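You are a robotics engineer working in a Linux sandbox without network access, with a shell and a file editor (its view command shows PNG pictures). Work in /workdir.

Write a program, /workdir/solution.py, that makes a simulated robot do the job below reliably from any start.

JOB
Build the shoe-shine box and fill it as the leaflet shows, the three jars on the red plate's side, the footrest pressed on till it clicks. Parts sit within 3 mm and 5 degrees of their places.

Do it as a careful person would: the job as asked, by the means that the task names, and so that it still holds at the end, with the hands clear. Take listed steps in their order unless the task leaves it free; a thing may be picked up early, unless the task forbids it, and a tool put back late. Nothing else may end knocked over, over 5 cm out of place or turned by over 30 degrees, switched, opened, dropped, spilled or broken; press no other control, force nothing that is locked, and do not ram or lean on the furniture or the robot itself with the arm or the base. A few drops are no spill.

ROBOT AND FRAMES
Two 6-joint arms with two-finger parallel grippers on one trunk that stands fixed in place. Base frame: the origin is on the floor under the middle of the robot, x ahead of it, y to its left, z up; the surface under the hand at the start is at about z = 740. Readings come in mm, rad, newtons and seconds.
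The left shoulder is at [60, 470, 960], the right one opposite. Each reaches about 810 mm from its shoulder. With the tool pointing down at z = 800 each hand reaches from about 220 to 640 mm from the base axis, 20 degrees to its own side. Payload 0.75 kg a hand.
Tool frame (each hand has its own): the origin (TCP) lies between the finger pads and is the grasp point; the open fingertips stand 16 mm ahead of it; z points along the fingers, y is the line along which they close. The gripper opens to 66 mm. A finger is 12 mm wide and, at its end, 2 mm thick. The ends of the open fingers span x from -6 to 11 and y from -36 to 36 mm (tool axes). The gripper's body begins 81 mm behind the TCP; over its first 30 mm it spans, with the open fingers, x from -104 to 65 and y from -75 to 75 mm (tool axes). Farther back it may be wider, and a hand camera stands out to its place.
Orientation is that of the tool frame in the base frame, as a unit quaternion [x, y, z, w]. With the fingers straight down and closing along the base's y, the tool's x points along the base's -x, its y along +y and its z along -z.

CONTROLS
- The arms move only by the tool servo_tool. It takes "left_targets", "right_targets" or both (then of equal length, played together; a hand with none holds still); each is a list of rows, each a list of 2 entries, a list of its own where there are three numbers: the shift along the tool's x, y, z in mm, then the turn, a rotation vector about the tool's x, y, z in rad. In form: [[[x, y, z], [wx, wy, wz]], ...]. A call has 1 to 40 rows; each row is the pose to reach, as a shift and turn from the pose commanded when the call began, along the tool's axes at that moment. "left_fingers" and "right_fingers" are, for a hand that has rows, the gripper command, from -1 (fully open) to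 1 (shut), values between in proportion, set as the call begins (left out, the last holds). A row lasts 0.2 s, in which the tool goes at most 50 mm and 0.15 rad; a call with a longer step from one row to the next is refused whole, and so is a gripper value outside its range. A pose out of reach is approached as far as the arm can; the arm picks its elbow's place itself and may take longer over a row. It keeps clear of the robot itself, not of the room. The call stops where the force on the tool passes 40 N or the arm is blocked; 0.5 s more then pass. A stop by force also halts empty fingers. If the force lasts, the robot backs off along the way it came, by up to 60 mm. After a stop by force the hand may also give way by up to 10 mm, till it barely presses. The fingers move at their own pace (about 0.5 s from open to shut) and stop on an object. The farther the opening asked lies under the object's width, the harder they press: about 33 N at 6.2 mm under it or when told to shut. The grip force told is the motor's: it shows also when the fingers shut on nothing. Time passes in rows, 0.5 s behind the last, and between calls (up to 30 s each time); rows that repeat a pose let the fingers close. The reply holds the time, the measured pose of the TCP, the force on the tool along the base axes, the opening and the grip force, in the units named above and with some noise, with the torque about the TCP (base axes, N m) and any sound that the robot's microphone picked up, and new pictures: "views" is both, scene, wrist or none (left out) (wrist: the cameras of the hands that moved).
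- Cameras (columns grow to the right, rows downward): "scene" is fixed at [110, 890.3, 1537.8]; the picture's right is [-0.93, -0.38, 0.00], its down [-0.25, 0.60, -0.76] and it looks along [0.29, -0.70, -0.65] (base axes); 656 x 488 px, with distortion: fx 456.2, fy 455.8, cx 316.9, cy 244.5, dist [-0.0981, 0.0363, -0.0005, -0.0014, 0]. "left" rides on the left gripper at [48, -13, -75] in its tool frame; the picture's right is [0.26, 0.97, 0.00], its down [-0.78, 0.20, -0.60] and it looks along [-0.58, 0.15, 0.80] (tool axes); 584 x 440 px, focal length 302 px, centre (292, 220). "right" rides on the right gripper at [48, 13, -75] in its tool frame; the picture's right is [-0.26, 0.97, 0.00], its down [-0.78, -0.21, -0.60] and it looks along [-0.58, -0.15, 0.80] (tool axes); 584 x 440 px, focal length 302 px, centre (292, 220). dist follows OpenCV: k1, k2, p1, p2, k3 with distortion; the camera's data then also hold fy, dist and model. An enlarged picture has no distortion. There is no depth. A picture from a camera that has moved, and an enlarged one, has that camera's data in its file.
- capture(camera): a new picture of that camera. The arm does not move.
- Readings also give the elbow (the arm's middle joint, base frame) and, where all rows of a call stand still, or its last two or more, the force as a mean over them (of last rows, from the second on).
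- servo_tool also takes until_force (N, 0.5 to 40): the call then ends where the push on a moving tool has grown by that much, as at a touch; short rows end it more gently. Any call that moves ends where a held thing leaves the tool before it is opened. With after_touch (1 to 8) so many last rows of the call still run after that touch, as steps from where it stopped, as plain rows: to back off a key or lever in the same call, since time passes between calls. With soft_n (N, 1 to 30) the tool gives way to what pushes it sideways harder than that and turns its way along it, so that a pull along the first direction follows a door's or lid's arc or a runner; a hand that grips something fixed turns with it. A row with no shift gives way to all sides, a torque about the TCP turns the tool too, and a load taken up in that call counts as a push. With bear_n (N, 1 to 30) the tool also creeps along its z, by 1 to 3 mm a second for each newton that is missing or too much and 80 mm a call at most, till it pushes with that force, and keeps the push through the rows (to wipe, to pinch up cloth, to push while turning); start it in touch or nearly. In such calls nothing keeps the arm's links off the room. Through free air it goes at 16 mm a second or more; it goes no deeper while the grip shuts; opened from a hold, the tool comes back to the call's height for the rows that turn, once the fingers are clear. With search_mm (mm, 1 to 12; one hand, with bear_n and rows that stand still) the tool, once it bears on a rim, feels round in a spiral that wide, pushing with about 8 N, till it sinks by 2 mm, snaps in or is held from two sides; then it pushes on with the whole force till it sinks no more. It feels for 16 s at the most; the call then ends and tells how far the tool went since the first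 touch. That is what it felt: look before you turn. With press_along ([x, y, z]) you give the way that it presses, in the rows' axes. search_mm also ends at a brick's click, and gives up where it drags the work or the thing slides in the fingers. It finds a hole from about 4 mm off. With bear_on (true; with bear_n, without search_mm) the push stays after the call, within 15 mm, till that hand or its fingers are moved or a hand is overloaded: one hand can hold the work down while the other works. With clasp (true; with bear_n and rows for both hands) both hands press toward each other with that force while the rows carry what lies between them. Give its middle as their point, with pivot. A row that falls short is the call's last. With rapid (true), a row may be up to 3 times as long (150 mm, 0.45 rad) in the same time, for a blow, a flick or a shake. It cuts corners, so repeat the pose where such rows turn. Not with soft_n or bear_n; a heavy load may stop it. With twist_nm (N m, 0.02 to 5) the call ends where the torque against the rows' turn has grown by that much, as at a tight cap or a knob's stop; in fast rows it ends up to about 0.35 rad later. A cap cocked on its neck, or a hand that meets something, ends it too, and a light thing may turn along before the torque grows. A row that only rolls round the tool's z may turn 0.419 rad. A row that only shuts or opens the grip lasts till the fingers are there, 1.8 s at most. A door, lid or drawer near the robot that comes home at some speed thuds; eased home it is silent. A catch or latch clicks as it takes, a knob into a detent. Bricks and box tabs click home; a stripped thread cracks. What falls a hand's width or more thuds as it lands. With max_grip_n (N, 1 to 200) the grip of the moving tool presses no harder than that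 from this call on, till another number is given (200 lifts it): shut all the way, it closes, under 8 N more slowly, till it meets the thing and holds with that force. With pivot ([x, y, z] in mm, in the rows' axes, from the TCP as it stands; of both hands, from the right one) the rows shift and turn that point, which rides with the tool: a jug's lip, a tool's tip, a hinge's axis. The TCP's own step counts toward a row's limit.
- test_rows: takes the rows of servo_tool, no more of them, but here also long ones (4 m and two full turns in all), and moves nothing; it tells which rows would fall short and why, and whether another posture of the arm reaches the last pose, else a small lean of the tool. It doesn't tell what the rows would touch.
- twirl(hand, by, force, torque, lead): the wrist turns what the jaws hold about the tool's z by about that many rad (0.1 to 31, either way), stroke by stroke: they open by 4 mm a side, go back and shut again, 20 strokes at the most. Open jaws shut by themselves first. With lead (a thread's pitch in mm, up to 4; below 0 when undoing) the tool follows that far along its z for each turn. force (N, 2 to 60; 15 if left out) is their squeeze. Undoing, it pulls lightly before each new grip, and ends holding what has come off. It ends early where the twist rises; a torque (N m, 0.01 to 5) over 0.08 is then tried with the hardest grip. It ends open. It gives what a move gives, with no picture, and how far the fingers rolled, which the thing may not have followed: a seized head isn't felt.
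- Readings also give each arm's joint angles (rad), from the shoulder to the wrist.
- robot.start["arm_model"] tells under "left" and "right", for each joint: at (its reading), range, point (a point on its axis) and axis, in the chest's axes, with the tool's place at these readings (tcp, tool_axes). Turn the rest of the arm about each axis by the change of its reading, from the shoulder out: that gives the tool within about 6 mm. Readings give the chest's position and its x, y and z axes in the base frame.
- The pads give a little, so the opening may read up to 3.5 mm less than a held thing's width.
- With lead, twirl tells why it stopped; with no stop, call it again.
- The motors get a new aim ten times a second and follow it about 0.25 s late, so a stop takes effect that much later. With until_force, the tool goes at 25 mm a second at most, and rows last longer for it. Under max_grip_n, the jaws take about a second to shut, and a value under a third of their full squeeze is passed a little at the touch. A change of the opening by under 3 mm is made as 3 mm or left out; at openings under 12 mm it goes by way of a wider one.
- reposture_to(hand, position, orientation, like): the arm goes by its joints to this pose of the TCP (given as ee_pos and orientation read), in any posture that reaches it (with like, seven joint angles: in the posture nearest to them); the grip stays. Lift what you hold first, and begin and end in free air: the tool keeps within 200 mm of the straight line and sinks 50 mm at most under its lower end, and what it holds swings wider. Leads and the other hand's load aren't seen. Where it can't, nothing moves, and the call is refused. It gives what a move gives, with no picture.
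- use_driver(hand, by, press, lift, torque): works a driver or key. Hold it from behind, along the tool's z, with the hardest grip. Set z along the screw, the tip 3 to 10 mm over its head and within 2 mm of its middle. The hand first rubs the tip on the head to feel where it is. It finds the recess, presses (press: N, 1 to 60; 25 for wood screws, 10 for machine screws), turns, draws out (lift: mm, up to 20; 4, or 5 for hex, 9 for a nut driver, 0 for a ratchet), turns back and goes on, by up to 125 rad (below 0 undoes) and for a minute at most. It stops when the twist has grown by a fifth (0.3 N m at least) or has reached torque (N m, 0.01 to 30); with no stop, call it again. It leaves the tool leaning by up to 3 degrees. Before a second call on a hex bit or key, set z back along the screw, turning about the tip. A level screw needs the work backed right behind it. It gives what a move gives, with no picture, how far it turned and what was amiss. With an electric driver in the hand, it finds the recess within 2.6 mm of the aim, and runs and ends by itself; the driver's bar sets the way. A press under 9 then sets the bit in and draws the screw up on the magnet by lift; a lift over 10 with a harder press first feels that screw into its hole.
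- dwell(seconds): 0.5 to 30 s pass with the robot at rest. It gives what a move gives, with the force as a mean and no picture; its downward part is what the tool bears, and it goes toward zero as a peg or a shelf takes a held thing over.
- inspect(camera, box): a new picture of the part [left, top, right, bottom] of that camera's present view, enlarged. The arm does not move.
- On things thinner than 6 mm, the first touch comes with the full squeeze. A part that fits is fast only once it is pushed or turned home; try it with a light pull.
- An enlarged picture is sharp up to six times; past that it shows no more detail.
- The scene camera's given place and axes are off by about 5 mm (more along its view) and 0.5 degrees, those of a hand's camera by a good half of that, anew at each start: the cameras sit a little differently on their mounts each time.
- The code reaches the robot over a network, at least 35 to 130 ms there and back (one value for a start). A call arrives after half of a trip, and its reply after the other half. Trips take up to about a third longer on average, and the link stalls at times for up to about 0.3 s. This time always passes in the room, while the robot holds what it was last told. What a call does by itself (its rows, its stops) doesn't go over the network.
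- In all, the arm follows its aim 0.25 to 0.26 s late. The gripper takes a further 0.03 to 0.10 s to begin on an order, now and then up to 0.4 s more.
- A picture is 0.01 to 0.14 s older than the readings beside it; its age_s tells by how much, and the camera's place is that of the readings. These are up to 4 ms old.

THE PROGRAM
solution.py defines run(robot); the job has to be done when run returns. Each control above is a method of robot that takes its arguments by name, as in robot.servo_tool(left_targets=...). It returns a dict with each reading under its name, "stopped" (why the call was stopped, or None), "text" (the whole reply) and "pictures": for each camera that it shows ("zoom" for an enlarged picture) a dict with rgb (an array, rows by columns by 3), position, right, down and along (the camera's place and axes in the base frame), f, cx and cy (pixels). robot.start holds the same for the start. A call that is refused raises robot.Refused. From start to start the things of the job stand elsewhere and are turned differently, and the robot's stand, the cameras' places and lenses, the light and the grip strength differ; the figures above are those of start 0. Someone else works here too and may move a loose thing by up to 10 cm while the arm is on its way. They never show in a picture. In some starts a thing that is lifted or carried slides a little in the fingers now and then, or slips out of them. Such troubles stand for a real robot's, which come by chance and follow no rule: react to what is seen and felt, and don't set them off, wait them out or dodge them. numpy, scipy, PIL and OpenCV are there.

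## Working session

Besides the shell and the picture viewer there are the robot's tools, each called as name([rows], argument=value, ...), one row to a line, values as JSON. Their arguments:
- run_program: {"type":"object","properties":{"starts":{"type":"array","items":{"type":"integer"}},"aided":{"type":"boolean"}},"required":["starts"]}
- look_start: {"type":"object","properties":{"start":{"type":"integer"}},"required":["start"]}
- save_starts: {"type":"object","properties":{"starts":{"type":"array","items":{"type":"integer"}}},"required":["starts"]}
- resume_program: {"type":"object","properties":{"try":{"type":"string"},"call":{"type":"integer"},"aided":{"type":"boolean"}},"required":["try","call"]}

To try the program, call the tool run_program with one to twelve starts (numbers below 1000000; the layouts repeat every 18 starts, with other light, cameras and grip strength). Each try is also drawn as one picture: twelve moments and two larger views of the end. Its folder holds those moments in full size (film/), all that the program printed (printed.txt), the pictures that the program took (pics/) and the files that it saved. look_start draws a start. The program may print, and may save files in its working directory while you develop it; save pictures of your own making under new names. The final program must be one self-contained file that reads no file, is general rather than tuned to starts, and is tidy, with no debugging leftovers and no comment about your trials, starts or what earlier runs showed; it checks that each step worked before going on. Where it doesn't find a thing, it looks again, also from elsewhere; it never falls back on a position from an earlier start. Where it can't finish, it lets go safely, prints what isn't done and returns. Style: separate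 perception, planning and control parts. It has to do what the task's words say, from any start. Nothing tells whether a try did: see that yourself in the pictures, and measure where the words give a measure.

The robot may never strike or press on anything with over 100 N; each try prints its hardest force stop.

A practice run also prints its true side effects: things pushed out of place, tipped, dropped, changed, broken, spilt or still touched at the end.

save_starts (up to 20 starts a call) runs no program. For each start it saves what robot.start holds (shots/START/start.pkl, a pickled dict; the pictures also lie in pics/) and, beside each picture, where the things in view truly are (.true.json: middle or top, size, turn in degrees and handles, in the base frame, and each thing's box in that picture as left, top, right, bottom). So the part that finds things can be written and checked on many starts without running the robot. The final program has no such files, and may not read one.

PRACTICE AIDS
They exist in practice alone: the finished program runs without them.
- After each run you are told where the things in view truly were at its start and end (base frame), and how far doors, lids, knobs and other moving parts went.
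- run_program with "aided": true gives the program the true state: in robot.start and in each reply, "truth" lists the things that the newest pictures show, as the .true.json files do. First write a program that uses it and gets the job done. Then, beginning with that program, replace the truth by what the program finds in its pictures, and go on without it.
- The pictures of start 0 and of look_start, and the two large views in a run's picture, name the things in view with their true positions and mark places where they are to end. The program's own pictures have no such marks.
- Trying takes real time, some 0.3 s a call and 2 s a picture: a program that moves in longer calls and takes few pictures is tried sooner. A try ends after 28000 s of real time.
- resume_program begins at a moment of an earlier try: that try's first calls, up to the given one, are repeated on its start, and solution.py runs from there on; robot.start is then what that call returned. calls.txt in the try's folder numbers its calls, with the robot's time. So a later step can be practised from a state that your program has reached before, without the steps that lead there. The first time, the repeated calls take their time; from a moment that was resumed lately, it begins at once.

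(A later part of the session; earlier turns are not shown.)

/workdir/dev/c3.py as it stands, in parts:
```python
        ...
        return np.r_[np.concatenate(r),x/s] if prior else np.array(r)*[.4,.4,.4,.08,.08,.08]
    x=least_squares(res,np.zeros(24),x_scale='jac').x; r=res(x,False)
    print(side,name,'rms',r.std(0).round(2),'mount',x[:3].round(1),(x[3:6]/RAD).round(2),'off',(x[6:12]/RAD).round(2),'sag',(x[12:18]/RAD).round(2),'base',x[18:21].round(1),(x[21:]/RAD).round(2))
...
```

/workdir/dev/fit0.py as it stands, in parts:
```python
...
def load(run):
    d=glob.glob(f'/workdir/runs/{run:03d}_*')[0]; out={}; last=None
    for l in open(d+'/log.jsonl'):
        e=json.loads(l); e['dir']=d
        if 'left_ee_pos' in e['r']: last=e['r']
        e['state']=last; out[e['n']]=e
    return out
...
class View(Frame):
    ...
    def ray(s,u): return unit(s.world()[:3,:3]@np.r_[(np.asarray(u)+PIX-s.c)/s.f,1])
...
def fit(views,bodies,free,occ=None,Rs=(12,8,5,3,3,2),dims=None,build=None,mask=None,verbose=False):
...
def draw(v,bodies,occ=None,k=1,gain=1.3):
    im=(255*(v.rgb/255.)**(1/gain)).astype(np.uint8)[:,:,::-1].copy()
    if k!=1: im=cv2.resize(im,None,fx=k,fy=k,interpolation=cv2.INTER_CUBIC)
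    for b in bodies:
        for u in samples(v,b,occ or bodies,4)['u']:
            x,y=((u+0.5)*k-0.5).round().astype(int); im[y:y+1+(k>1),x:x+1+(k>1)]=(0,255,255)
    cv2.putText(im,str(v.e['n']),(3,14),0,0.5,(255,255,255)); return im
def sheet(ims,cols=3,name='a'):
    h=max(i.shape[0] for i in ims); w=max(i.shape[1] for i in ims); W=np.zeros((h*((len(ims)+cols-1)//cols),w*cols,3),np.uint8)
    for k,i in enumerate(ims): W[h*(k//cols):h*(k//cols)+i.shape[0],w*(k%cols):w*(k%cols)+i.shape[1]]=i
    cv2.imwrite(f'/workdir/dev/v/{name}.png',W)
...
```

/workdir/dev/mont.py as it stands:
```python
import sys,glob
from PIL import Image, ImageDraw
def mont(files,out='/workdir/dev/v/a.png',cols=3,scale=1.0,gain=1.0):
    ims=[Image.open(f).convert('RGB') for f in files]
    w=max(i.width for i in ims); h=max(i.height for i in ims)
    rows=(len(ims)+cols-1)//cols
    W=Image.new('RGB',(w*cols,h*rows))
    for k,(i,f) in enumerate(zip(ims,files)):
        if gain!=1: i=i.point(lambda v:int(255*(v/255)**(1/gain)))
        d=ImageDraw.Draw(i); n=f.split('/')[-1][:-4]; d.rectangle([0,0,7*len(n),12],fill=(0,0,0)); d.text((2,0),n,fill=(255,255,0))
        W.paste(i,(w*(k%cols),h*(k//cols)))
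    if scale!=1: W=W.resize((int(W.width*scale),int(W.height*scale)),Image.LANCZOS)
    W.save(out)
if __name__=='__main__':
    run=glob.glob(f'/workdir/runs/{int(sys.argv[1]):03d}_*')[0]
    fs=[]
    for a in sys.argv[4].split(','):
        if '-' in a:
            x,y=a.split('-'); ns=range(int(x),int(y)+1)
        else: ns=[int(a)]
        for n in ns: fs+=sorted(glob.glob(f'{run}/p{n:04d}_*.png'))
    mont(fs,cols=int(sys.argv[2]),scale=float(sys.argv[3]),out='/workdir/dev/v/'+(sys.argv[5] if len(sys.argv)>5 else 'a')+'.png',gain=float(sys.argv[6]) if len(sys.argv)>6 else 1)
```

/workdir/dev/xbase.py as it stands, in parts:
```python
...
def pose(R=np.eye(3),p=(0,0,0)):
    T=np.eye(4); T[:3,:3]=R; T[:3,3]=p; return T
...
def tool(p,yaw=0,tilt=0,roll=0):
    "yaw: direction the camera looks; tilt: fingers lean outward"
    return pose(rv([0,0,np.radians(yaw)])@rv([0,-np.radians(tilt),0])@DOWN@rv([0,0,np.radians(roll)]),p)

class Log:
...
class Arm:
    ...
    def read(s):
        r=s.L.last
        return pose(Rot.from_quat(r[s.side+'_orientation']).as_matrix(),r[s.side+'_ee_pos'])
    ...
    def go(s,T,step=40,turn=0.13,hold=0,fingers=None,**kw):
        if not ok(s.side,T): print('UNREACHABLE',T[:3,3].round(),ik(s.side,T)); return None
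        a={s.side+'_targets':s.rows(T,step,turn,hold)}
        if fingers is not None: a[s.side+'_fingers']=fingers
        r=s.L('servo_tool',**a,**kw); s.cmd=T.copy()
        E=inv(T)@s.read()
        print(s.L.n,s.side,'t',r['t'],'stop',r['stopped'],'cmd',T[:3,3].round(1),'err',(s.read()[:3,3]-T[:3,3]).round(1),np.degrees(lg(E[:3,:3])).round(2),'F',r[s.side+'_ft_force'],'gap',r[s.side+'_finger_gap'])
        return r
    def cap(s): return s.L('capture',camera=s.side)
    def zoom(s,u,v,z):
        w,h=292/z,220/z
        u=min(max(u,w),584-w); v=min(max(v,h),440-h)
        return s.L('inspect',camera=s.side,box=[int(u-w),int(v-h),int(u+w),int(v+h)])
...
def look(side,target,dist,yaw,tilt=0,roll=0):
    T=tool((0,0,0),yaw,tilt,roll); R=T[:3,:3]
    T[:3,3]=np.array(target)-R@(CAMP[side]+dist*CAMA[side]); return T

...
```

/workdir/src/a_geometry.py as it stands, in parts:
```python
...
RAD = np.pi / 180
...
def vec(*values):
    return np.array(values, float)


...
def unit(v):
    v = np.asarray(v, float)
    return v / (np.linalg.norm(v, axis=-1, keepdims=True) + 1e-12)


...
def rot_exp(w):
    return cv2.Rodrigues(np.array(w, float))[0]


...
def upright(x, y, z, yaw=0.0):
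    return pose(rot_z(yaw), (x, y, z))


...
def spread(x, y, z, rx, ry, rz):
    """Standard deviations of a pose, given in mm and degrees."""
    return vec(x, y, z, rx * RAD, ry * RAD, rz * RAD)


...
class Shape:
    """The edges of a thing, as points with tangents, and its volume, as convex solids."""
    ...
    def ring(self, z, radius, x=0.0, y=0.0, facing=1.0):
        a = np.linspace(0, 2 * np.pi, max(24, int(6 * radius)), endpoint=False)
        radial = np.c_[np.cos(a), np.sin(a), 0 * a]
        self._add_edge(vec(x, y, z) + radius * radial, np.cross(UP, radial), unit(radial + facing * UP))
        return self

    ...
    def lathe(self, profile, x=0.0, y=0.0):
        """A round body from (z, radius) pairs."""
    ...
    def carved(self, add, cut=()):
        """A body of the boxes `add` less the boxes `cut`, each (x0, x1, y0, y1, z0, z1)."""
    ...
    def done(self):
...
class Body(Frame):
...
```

```bash
cd /workdir; sed -i "s/^print(grav.*//" dev/c3.py; sed -e "s/x=least_squares(res,np.zeros(24),x_scale='jac').x; r=res(x,False)/x=least_squares(res,np.zeros(24),x_scale='jac',loss='cauchy').x; r=res(x,False); print(np.c_[[o[0] for o in D],r].round(2)) if name=='+sag' and side=='left' else 0/" dev/c3.py > /tmp/c3.py; python3 /tmp/c3.py | head -22
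```

```text
left mount rms [1.79 3.23 0.99 0.95 0.67 0.68] mount [ 2.2 -1.1  0.6] [-0.02  0.33 -2.58] off [-0.  0.  0.  0.  0.  0.] sag [ 0.  0.  0. -0.  0.  0.] base [ 0.  0. -0.] [-0.  0.  0.]
left mount+off rms [0.99 1.29 1.27 0.15 0.12 0.06] mount [1.5 0.2 1.3] [ 0.27 -0.08 -0.1 ] off [-0.97  0.41 -0.63  1.29  1.63  1.03] sag [-0. -0. -0. -0.  0.  0.] base [ 0. -0.  0.] [-0.  0.  0.]
[[  4.     0.87   0.29   0.6    0.01   0.08  -0.09]
 [  6.     0.07  -0.07  -0.25  -0.04   0.13  -0.01]
 [ 10.     0.22  -0.47  -0.02  -0.05   0.01   0.  ]
 [ 12.     0.61   1.36  -0.54   0.06  -0.1   -0.24]
 [ 14.    -1.78  -0.25  -0.99   0.04   0.44  -0.  ]
 [ 16.    -2.3    0.4    0.02  -0.     0.45  -0.01]
 [ 18.    -0.4   -1.51   2.21   0.04  -0.05   0.05]
 [ 20.    -0.02  -0.21   2.26   0.04  -0.07  -0.04]
 [ 22.     0.58   0.21   1.26  -0.06   0.    -0.  ]
 [ 24.     1.3    1.38  -0.23   0.25   0.03  -0.01]
 [ 26.    -0.45  -1.7    1.97  -0.07   0.01   0.06]
 [ 28.     0.82  -0.37   1.87  -0.02  -0.08  -0.02]
 [ 30.    -1.09   2.05  -0.36   0.24   0.06  -0.05]
 [ 32.     0.34  -1.42   0.43  -0.25   0.01   0.05]
 [ 34.    -1.06  -2.5    3.1   -0.11   0.04   0.11]
 [ 36.    -0.35   0.62  -0.11   0.08  -0.09   0.  ]
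 [132.    -0.26   0.15   0.2    0.    -0.1    0.05]]
left +sag rms [0.93 1.15 1.16 0.12 0.16 0.07] mount [ 1.2 -0.1  1.2] [ 0.29 -0.04 -0.06] off [-1.01  0.67 -0.29  1.34  1.66  0.97] sag [ 0.   -0.03 -0.13 -0.06  0.7  -0.  ] base [ 0. -0.  0.] [-0.  0.  0.]
left +base rms [0.56 1.03 0.48 0.12 0.08 0.04] mount [ 1.5 -1.5  1.7] [0.19 0.11 0.04] off [-0.7  -0.5  -0.02  1.04  1.68  1.29] sag [-0.    0.01 -0.03  0.3   0.61 -0.  ] base [ 3.  -2.4 -0.7] [-0.1   0.58  0.08]
left off+base rms [0.55 1.01 0.5  0.13 0.07 0.05] mount [ 1.6 -1.3  1.5] [0.17 0.08 0.02] off [-0.73 -0.46 -0.15  0.99  1.65  1.26] sag [-0. -0. -0.  0.  0. -0.] base [ 2.6 -2.5 -0.8] [-0.06  0.62  0.08]
```

```bash
cd /workdir; cat > dev/e4.py <<'E'
def view(a,tgt,dist,yaw,tilt,zs=(1,),roll=0,low=872):
    T=look(a.side,tgt,dist,yaw,tilt,roll)
    if T[2,3]<low: print('LOW',T[:3,3]); return
    if a.go(T,hold=1) is None: return
    for z in zs:
        if z==1: a.cap()
        else: 
            x=a.zoom(292,220,z)
def run(robot):
    L=Log(robot); l=Arm(L,'left'); r=Arm(L,'right')
    # gripper portraits: left camera level, looking at the right hand
    l.go(tool((380,260,1050),-90,53),hold=1)
    for yaw,f in [(0,0),(90,0),(90,-1),(45,1)]:
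        r.go(tool((330,-160,1000),yaw,0),hold=3,fingers=f); l.zoom(260,270,2.2)
    r.go(tool((330,-300,1050),10),hold=1,fingers=-1)
    l.go(tool((400,300,1050),-60,20),hold=1)
    for tgt,yaw,tilt,dist in [((454,340,775),-80,-10,260),((454,340,775),-20,-25,260),((450,450,775),-80,-15,330),((450,450,775),-10,-30,380),((450,400,775),40,-10,300),((454,310,775),70,0,260),((446,527,830),80,10,330),((446,527,830),50,0,330)]:
        view(l,tgt,dist,yaw,tilt,(1,2),low=900)
    l.go(tool((400,450,1050),0,0),hold=1)
    l.go(tool((450,680,1000),-50,0),hold=1)
    for tgt,yaw,tilt,dist in [((446,527,820),-90,15,330),((446,527,820),-70,5,300)]:
        view(l,tgt,dist,yaw,tilt,(1,2),low=900)
    l.go(tool((350,450,1050),0,0),hold=1)
    for tgt,yaw,tilt,dist in [((500,-200,790),0,15,340),((580,-230,790),30,0,330),((580,-230,790),70,10,330),((330,-280,750),20,-25,300),((330,-280,750),80,0,330),((330,-280,750),-20,10,330)]:
        view(r,tgt,dist,yaw,tilt,(1,2),low=890)
    r.go(tool((330,-300,1050),10),hold=1)
    # drag the floor with shut fingertips in a hole's stead: push on its left side
    l.go(tool((380,200,900),0,0),hold=1,fingers=1)
    l.go(tool((380,245,800),0,0),hold=1); l.go(tool((380,245,772),0,0),hold=1); l.cap()
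    l.go(tool((380,185,772),0,0),step=5,hold=1,until_force=30); l.cap()
    l.cmd=l.read(); l.go(pose(p=(0,10,150))@l.cmd); L('capture',camera='scene')
E
cat dev/xbase.py dev/e4.py > solution.py
```

```text
(no output)
```

run_program(starts=[17], aided=true)

```text
start 17: the program ran to its end; ended at 73 s after 68 calls; force stops 0; side effects: none; picture: runs/007_start17/film.png
truly, at the start (base frame, mm): box floor middle [455.0, 80.0, 750.0], turned -90.0 degrees; long green panel middle [448.0, 487.0, 769.0], turned 3.0 degrees; short green panel middle [452.0, 407.0, 769.0], turned 3.0 degrees; slotted divider middle [456.0, 327.0, 769.0], turned 3.0 degrees; brown rail middle [289.0, 232.0, 746.0], turned -8.0 degrees; long green panel middle [450.0, 447.0, 769.0], turned 3.0 degrees; short green panel middle [454.0, 367.0, 769.0], turned 3.0 degrees; slotted divider middle [458.0, 287.0, 769.0], turned 3.0 degrees; brown rail middle [287.0, -29.0, 746.0], turned 0.0 degrees; handle board middle [446.0, 527.0, 813.0], turned 3.0 degrees; corner post middle [635.0, -155.0, 775.0], turned -103.0 degrees; corner post middle [565.0, -280.0, 775.0], turned 42.0 degrees; corner post middle [546.0, -356.0, 775.0], turned -65.0 degrees; corner post middle [574.0, -108.0, 775.0], turned -107.0 degrees; black cream jar middle [475.0, -326.0, 771.0], turned -27.0 degrees; brown cream jar middle [662.0, -69.0, 771.0], turned 178.0 degrees
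truly, at the end (base frame, mm): box floor middle [455.0, 80.0, 750.0], turned -90.0 degrees; long green panel middle [448.0, 487.0, 769.0], turned 3.0 degrees; short green panel middle [452.0, 407.0, 769.0], turned 3.0 degrees; slotted divider middle [456.0, 327.0, 769.0], turned 3.0 degrees; brown rail middle [289.0, 232.0, 746.0], turned -8.0 degrees; long green panel middle [450.0, 447.0, 769.0], turned 3.0 degrees; short green panel middle [454.0, 367.0, 769.0], turned 3.0 degrees; slotted divider middle [458.0, 287.0, 769.0], turned 3.0 degrees; brown rail middle [287.0, -29.0, 746.0], turned 0.0 degrees; handle board middle [446.0, 527.0, 813.0], turned 3.0 degrees; corner post middle [635.0, -155.0, 775.0], turned -103.0 degrees; corner post middle [565.0, -280.0, 775.0], turned 42.0 degrees; corner post middle [546.0, -356.0, 775.0], turned -65.0 degrees; corner post middle [574.0, -108.0, 775.0], turned -107.0 degrees; black cream jar middle [475.0, -326.0, 771.0], turned -27.0 degrees; brown cream jar middle [662.0, -69.0, 771.0], turned 178.0 degrees
0648098]
21 left t 29.3 stop None cmd [399.  313.9 959.8] err [0.7 1.8 2.5] [0.76 0.3  0.14] F [2.1, -0.9, 3.0] gap 66.0
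24 left t 31.2 stop None cmd [444.5 204.9 908.5] err [-1.8  2.3  3. ] [-0.08  0.51 -0.05] F [-6.4, 4.5, 0.3] gap 66.0
27 left t 33.1 stop None cmd [453.2 349.9 992. ] err [ 0.1 -0.9 -9.7] [-1.26  0.82  0.45] F [6.6, -3.7, -0.5] gap 66.0
30 left t 35.1 stop None cmd [ 383.4  393.6 1019.7] err [ 3.2  0.7 -4.4] [-0.23  1.03 -0.16] F [7.3, -1.7, 0.8] gap 66.0
33 left t 37.4 stop None cmd [ 400.  450. 1050.] err [-1.6 -0.5 -3.4] [0.92 0.23 0.  ] F [-4.2, -0.4, -4.7] gap 66.0
34 left t 39.6 stop None cmd [ 450.  680. 1000.] err [-2.  -1.9 -8.2] [ 1.  -1.1 -0.1] F [-8.5, -4.7, -3.0] gap 66.0
35 left t 41.5 stop None cmd [408.2 713.6 966.3] err [-1.9 -2.5 -5.8] [ 0.14 -1.26 -0.18] F [-5.8, -5.2, -1.7] gap 66.0
38 left t 43.1 stop None cmd [367.2 646.3 974.1] err [ 1.8 -1.3 -9.4] [ 1.92 -1.66  0.  ] F [7.0, 4.9, -0.3] gap 66.0
41 left t 46.0 stop None cmd [ 350.  450. 1050.] err [ 0.3  0.4 -8.2] [ 1.15  1.15 -0.23] F [0.0, 0.7, -4.3] gap 66.0
42 right t 47.8 stop None cmd [ 305.7 -160.6  942.6] err [ 1.8 -3.5  3.5] [-0.3  -0.51  0.39] F [0.7, -1.3, 2.3] gap 66.0
45 right t 49.7 stop None cmd [ 437.8 -268.5  979.7] err [-2.2 -1.2  4. ] [ 0.23 -0.41 -0.02] F [-8.3, -4.3, -3.1] gap 66.0
48 right t 51.8 stop None cmd [ 485.2 -379.8  952. ] err [1.2 1.3 4.9] [ 0.35 -0.27  0.16] F [-1.8, 0.0, 1.7] gap 66.0
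51 right t 54.5 stop None cmd [ 277.9 -263.6  953. ] err [ 4.2  2.5 -3.4] [ 0.26 -0.69  0.15] F [4.6, 2.3, -0.2] gap 66.0
54 right t 57.3 stop None cmd [ 268.  -413.7  939.7] err [-0.   2.  -0.9] [-0.32  0.03 -0.1 ] F [7.6, 2.8, 2.0] gap 66.0
57 right t 61.0 stop None cmd [ 180.2 -185.2  912. ] err [ 3.  -3.7 -0.8] [-0.14 -0.69  0.01] F [-1.2, -7.4, -0.8] gap 66.0
60 right t 63.1 stop None cmd [ 330. -300. 1050.] err [-1.5 -2.7  4.6] [ 0.05 -0.57  0.13] F [-6.2, -3.4, -6.0] gap 66.0
61 left t 65.5 stop None cmd [380. 200. 900.] err [-3.6  3.2  3.4] [ 0.46  0.   -0.23] F [-5.8, 4.2, 0.7] gap 0.0
62 left t 66.8 stop None cmd [380. 245. 800.] err [-0.6 -4.3  5.6] [ 0.69 -0.69  0.  ] F [1.9, -1.7, 3.3] gap 0.0
63 left t 67.8 stop None cmd [380. 245. 772.] err [ 0.1 -3.   6.5] [ 0.8  -0.69  0.  ] F [0.5, -0.9, 3.0] gap 0.0
65 left t 71.0 stop None cmd [380. 185. 772.] err [-0.6  0.2  3.9] [ 0.69 -0.23  0.  ] F [-6.0, 4.8, 2.2] gap 0.0
67 left t 72.5 stop None cmd [379.4 195.2 925.9] err [ -0.5  -1.7 -19.7] [-1.15  1.49 -0.01] F [-0.2, -0.4, -4.1] gap 0.0
```

```bash
cd /workdir; python3 dev/mont.py 7 2 1.3 3,5,7,9 a 1.5;  python3 dev/mont.py 7 4 0.85 14,17,20,23,26,29,32,37,40,44,47,50,53,56,59,64 b 1.1
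cat > dev/e5.py <<'E'
def run(robot):
    L=Log(robot); l=Arm(L,'left'); r=Arm(L,'right'); l.cmd=tool((380,245,772))
    l.go(tool((380,245,757),0,0),hold=1); l.cap()
    l.go(tool((380,150,757),0,0),step=5,hold=1,until_force=30); l.cap()
    l.cmd=l.read(); l.go(pose(p=(0,10,150))@l.cmd); L('capture',camera='scene')
E
cat dev/xbase.py dev/e5.py > solution.py
```

```text
(no output)
```

resume_program(try="007_start17", call=63, aided=true)

```text
start 17: the program ran to its end; ended at 73 s after 6 calls; force stops 0; side effects: none; picture: runs/008_start17/film.png
truly, at the start (base frame, mm): box floor middle [455.0, 80.0, 750.0], turned -90.0 degrees; long green panel middle [448.0, 487.0, 769.0], turned 3.0 degrees; short green panel middle [452.0, 407.0, 769.0], turned 3.0 degrees; slotted divider middle [456.0, 327.0, 769.0], turned 3.0 degrees; brown rail middle [289.0, 232.0, 746.0], turned -8.0 degrees; long green panel middle [450.0, 447.0, 769.0], turned 3.0 degrees; short green panel middle [454.0, 367.0, 769.0], turned 3.0 degrees; slotted divider middle [458.0, 287.0, 769.0], turned 3.0 degrees; brown rail middle [287.0, -29.0, 746.0], turned 0.0 degrees; handle board middle [446.0, 527.0, 813.0], turned 3.0 degrees; corner post middle [635.0, -155.0, 775.0], turned -103.0 degrees; corner post middle [565.0, -280.0, 775.0], turned 42.0 degrees; corner post middle [546.0, -356.0, 775.0], turned -65.0 degrees; corner post middle [574.0, -108.0, 775.0], turned -107.0 degrees; black cream jar middle [475.0, -326.0, 771.0], turned -27.0 degrees; brown cream jar middle [662.0, -69.0, 771.0], turned 178.0 degrees
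truly, at the end (base frame, mm): box floor middle [463.0, 62.0, 750.0], turned -87.0 degrees; long green panel middle [448.0, 487.0, 769.0], turned 3.0 degrees; short green panel middle [452.0, 407.0, 769.0], turned 3.0 degrees; slotted divider middle [456.0, 327.0, 769.0], turned 3.0 degrees; brown rail middle [289.0, 232.0, 746.0], turned -8.0 degrees; long green panel middle [450.0, 447.0, 769.0], turned 3.0 degrees; short green panel middle [454.0, 367.0, 769.0], turned 3.0 degrees; slotted divider middle [458.0, 287.0, 769.0], turned 3.0 degrees; brown rail middle [287.0, -29.0, 746.0], turned 0.0 degrees; handle board middle [446.0, 527.0, 813.0], turned 3.0 degrees; corner post middle [635.0, -155.0, 775.0], turned -103.0 degrees; corner post middle [565.0, -280.0, 775.0], turned 42.0 degrees; corner post middle [546.0, -356.0, 775.0], turned -65.0 degrees; corner post middle [574.0, -108.0, 775.0], turned -107.0 degrees; black cream jar middle [475.0, -326.0, 771.0], turned -27.0 degrees; brown cream jar middle [662.0, -69.0, 771.0], turned 178.0 degrees
1 left t 68.8 stop None cmd [380. 245. 757.] err [-0.6 -2.5  5.1] [ 0.8  -0.34  0.23] F [-1.9, 0.5, 3.4] gap 0.0
3 left t 71.6 stop stopped in row 11 (left hand): the force on the tool changed by as much as was asked; the commanded pose now lies on the row's line, as far along as the tool got cmd [380. 150. 757.] err [ 2.6 60.8  2.7] [-0.57  0.69  0.23] F [4.7, -2.1, -2.1] gap 0.0
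5 left t 73.1 stop None cmd [382.6 220.8 909.7] err [ -2.8   1.5 -11. ] [-0.69  0.69 -0.12] F [-1.1, -0.8, -4.5] gap 0.0
```

View /workdir/dev/v/a.png

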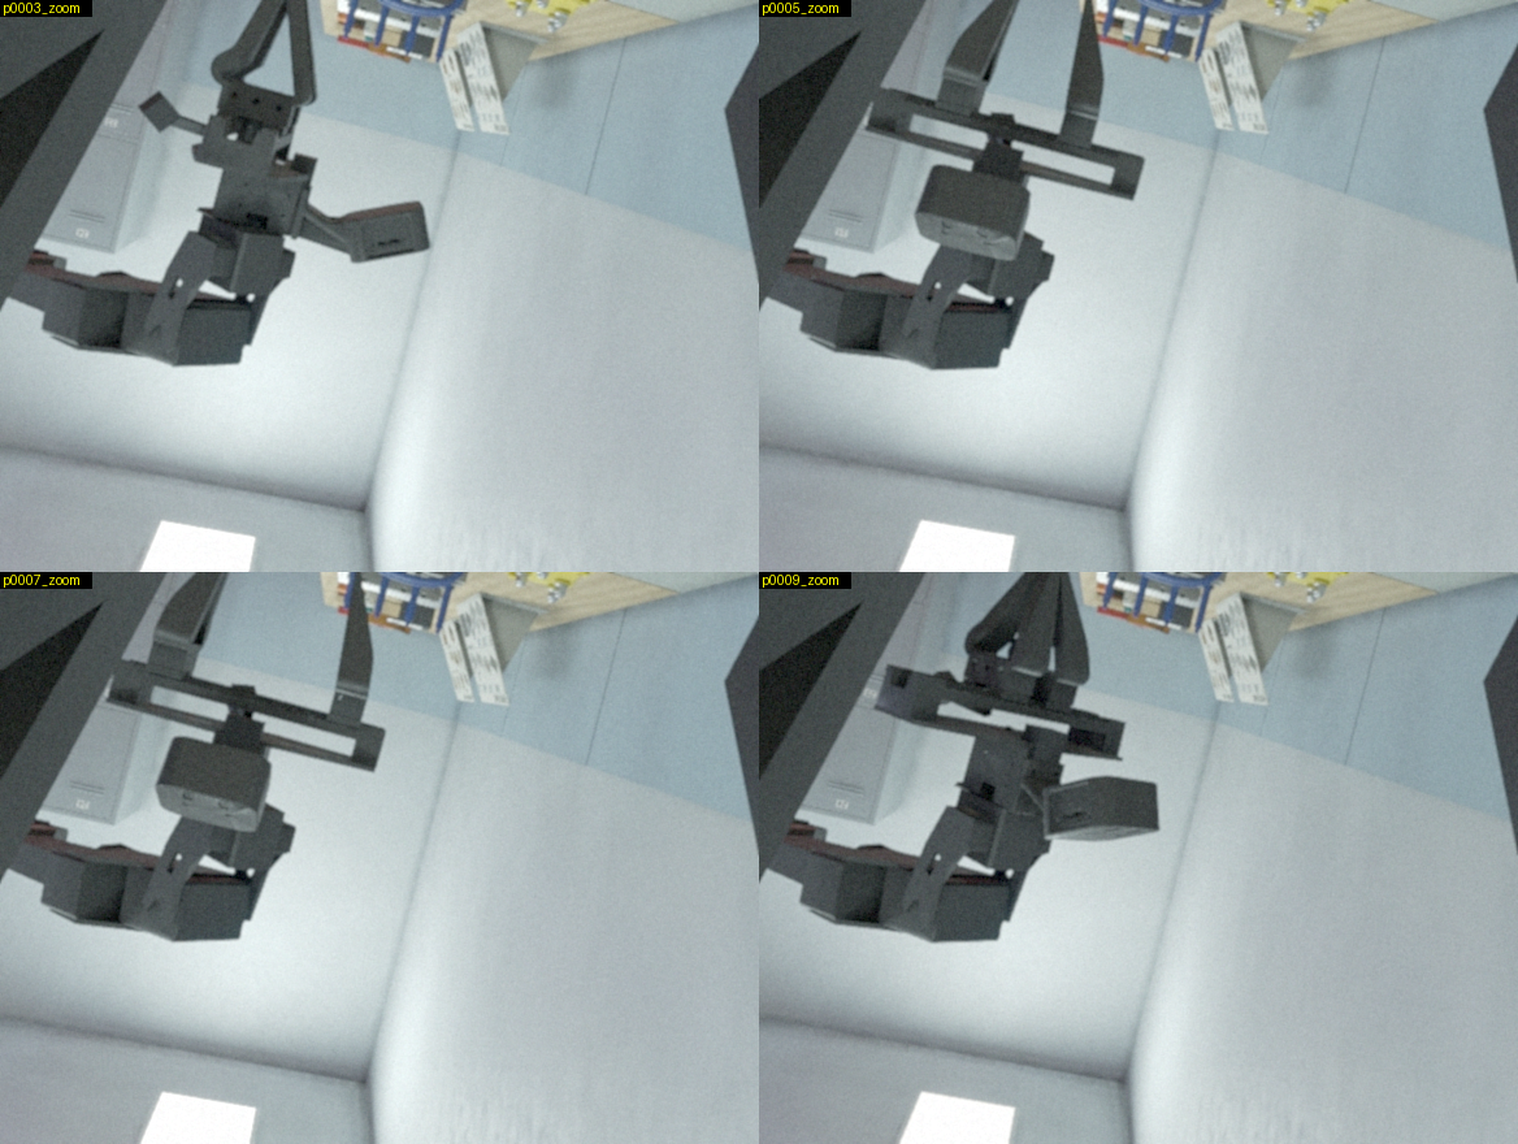

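View /workdir/dev/v/b.png

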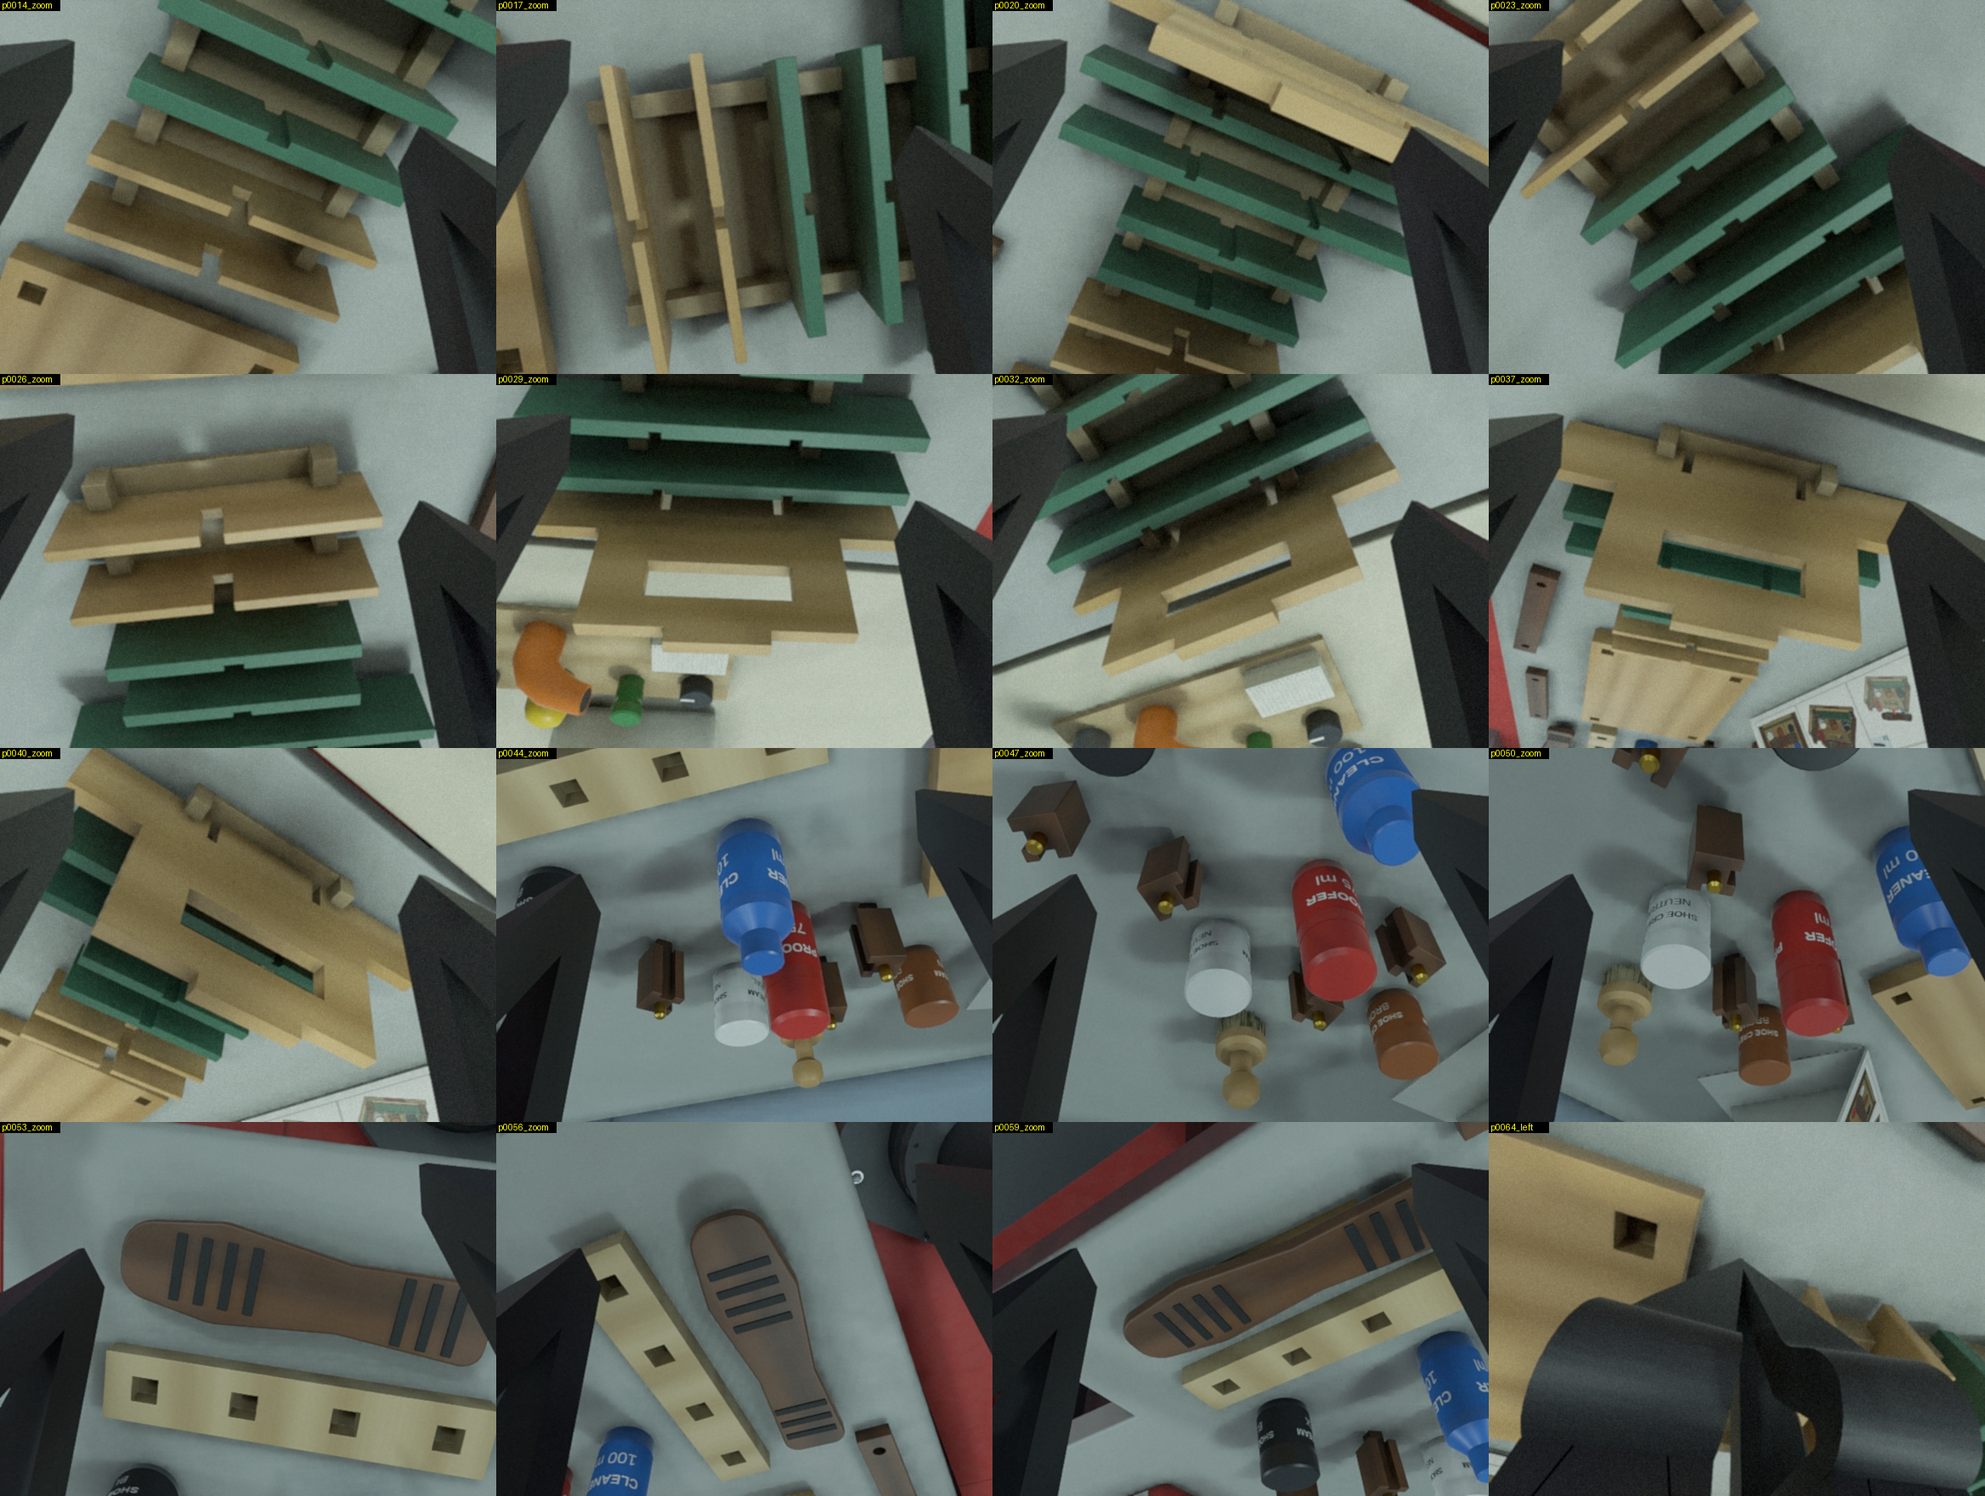

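```bash
cd /workdir; cat > dev/e5.py <<'E'
def run(robot):
    L=Log(robot); l=Arm(L,'left'); r=Arm(L,'right'); l.cmd=tool((380,245,772))
    l.go(tool((380,245,800),0,0),hold=1)
    l.go(tool((500,240,800),0,0),hold=1)
    l.go(tool((500,240,757),0,0),hold=1)
    for y in range(230,120,-10):
        x=l.go(tool((500,y,757),0,0),step=2.5,hold=2)
        if x is None or x['stopped']: break
    l.cmd=l.read(); l.go(pose(p=(0,10,150))@l.cmd); L('capture',camera='scene')
E
cat dev/xbase.py dev/e5.py > solution.py
```

```text
(no output)
```

resume_program(try="007_start17", call=63, aided=true)

```text
start 17: the program ran to its end; ended at 92 s after 16 calls; force stops 0; side effects: none; picture: runs/009_start17/film.png
truly, at the start (base frame, mm): box floor middle [455.0, 80.0, 750.0], turned -90.0 degrees; long green panel middle [448.0, 487.0, 769.0], turned 3.0 degrees; short green panel middle [452.0, 407.0, 769.0], turned 3.0 degrees; slotted divider middle [456.0, 327.0, 769.0], turned 3.0 degrees; brown rail middle [289.0, 232.0, 746.0], turned -8.0 degrees; long green panel middle [450.0, 447.0, 769.0], turned 3.0 degrees; short green panel middle [454.0, 367.0, 769.0], turned 3.0 degrees; slotted divider middle [458.0, 287.0, 769.0], turned 3.0 degrees; brown rail middle [287.0, -29.0, 746.0], turned 0.0 degrees; handle board middle [446.0, 527.0, 813.0], turned 3.0 degrees; corner post middle [635.0, -155.0, 775.0], turned -103.0 degrees; corner post middle [565.0, -280.0, 775.0], turned 42.0 degrees; corner post middle [546.0, -356.0, 775.0], turned -65.0 degrees; corner post middle [574.0, -108.0, 775.0], turned -107.0 degrees; black cream jar middle [475.0, -326.0, 771.0], turned -27.0 degrees; brown cream jar middle [662.0, -69.0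, 771.0], turned 178.0 degrees
truly, at the end (base frame, mm): box floor middle [436.0, 8.0, 750.0], turned -102.0 degrees; long green panel middle [448.0, 487.0, 769.0], turned 3.0 degrees; short green panel middle [452.0, 407.0, 769.0], turned 3.0 degrees; slotted divider middle [456.0, 327.0, 769.0], turned 3.0 degrees; brown rail middle [289.0, 232.0, 746.0], turned -8.0 degrees; long green panel middle [450.0, 447.0, 769.0], turned 3.0 degrees; short green panel middle [454.0, 367.0, 769.0], turned 3.0 degrees; slotted divider middle [458.0, 287.0, 769.0], turned 3.0 degrees; brown rail middle [287.0, -29.0, 746.0], turned 0.0 degrees; handle board middle [446.0, 527.0, 813.0], turned 3.0 degrees; corner post middle [635.0, -155.0, 775.0], turned -103.0 degrees; corner post middle [565.0, -280.0, 775.0], turned 42.0 degrees; corner post middle [546.0, -356.0, 775.0], turned -65.0 degrees; corner post middle [574.0, -108.0, 775.0], turned -107.0 degrees; black cream jar middle [475.0, -326.0, 771.0], turned -27.0 degrees; brown cream jar middle [662.0, -69.0, 771.0], turned 178.0 degrees
1 left t 68.8 stop None cmd [380. 245. 800.] err [ -6.9   2.8 -10.3] [-0.34  1.38  0.11] F [-0.7, -0.5, -4.7] gap 0.0
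2 left t 70.3 stop None cmd [500. 240. 800.] err [-0.7 -2.4  0.4] [0.69 0.11 0.  ] F [-8.9, 4.2, 1.2] gap 0.0
3 left t 71.5 stop None cmd [500. 240. 757.] err [ 0.3 -1.4  0.1] [0.46 0.34 0.11] F [-5.4, 2.4, 2.5] gap 0.0
4 left t 73.2 stop None cmd [500. 230. 757.] err [-0.6  0.3  2. ] [ 0.57  0.23 -0.11] F [-7.1, 6.4, 1.4] gap 0.0
5 left t 75.0 stop None cmd [500. 220. 757.] err [2.3 6.9 3.1] [ 0.23  0.23 -0.23] F [-9.7, 11.7, 4.4] gap 0.0
6 left t 76.8 stop None cmd [500. 210. 757.] err [ 5.2 10.4  4.6] [ 0.11 -0.11 -0.34] F [-9.4, 13.3, 6.2] gap 0.0
7 left t 78.5 stop None cmd [500. 200. 757.] err [ 6.7 10.9  6.1] [ 0.11 -0.23 -0.34] F [-8.4, 13.7, 7.8] gap 0.0
8 left t 80.3 stop None cmd [500. 190. 757.] err [ 6.7 11.8  7.1] [ 0.   -0.34 -0.57] F [-8.4, 12.7, 8.2] gap 0.0
9 left t 82.0 stop None cmd [500. 180. 757.] err [ 8.5 10.7  8.4] [ 0.   -0.34 -0.46] F [-8.6, 14.3, 8.8] gap 0.0
10 left t 83.8 stop None cmd [500. 170. 757.] err [ 9.5 12.3  8.7] [ 0.   -0.46 -0.57] F [-8.7, 16.0, 9.4] gap 0.0
11 left t 85.5 stop None cmd [500. 160. 757.] err [10.3 13.1  9.2] [ 0.   -0.69 -0.57] F [-8.7, 16.5, 10.4] gap 0.0
12 left t 87.3 stop None cmd [500. 150. 757.] err [11.1 12.9  9.7] [ 0.   -0.69 -0.69] F [-9.0, 16.1, 9.2] gap 0.0
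13 left t 89.1 stop None cmd [500. 140. 757.] err [11.8 14.6 10. ] [-0.11 -0.57 -0.69] F [-8.5, 16.9, 10.0] gap 0.0
14 left t 90.8 stop None cmd [500. 130. 757.] err [12.5 13.8 10.3] [-0.11 -0.8  -0.8 ] F [-9.2, 16.9, 8.3] gap 0.0
15 left t 92.2 stop None cmd [512.5 153.8 917.3] err [-15.8 -11.3 -32. ] [-0.82  2.74  0.81] F [0.2, -0.1, -4.3] gap 0.0
```

```bash
cd /workdir
cat > dev/g1.py <<'E'
exec(open('/workdir/dev/fit0.py').read())
L=load(5)
D=dict(b=14,g=5.5,gd=8,H=47,t=6.8,tl=11,pr=4.5,ph=10.5,pt=3.2,pc=1.5)
def shape(d):
    b,g,t=d['b'],d['g'],d['t']
    s=Shape().carved([(-b,b,-b,b,0,d['H']),(-t,t,-t,t,-d['tl'],0)],[(d['gd'],b,-g,g,0,d['H']),(-g,g,d['gd'],b,0,d['H'])])
    s.lathe([(d['H'],d['pr']),(d['H']+d['ph'],d['pr']),(d['H']+d['ph']+d['pc'],d['pt'])]); s.ring(d['H'],d['pr']).ring(d['H']+d['ph']+d['pc'],d['pt'])
    return s.done()
def build(d):
    s=shape({**D,**d})
    for b in Bs: b.shape=s
V={n:View(L[n]) for n in (4,7,10,13,16,19,22,25)}
# init by hand-picked pin top
pin={4:(262,410),7:(360,441),10:(192,432),13:(170,336),16:(268,423),19:(246,232),22:(256,275),25:(279,271)}
Bs=[];pairs=[]
for n,v in V.items():
    p,yaw=((534,-68),144) if n<17 else ((531,-331),99)
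    top=vec(*p,810); c=v.T[:3,3]; a=unit(top-c); b=v.ray(pin[n]); v.T[:3,:3]=rot_exp(np.cross(b,a))@v.T[:3,:3]
best=None
for k in range(4):
    A=Body(shape(D),upright(534,-68,751,(144+90*k)*RAD)); v=V[4]; T=v.T.copy()
    print(k,fit([v],[A],{v:spread(3,3,3,.5,.5,.5)})[:2]); v.T=T
import sys
k=int(sys.argv[1])
A=Body(shape(D),upright(534,-68,751,(144+90*k)*RAD)); B=Body(shape(D),upright(531,-331,751,(99+90*k)*RAD))
ims=[]
for n,v in V.items():
    b=Body(shape(D),(A if n<17 else B).T); Bs.append(b); pairs.append((v,b))
    print(n,fit([v],[b],{b:spread(3,3,3,3,3,3)},Rs=(12,8,6,4,3))[:2])
    ims.append(draw(v,[b]))
sheet(ims,4)
pickle.dump({v.e['n']:(v.T,b.T) for v,b in pairs},open('/workdir/dev/g1.pkl','wb'))
E
python3 dev/g1.py 0
```

```text
0 (np.float64(0.8553846153846154), np.float64(0.407824481235822))
1 (np.float64(0.7862318840579711), np.float64(0.37589783985074515))
2 (np.float64(0.7096774193548387), np.float64(0.3903604279574132))
3 (np.float64(0.7924528301886793), np.float64(0.38759435098944023))
4 (np.float64(0.8509316770186336), np.float64(0.39945209215407645))
7 (np.float64(0.46438746438746437), np.float64(0.4448695715492214))
10 (np.float64(0.9047619047619048), np.float64(0.39405164565499595))
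13 (np.float64(0.7900355871886121), np.float64(0.43226094433808804))
16 (np.float64(0.8006134969325154), np.float64(0.3884884590684523))
19 (np.float64(0.8423236514522822), np.float64(0.34822300886187163))
22 (np.float64(0.7674418604651163), np.float64(0.3917449488658985))
25 (np.float64(0.8205980066445183), np.float64(0.42834794063433335))
```

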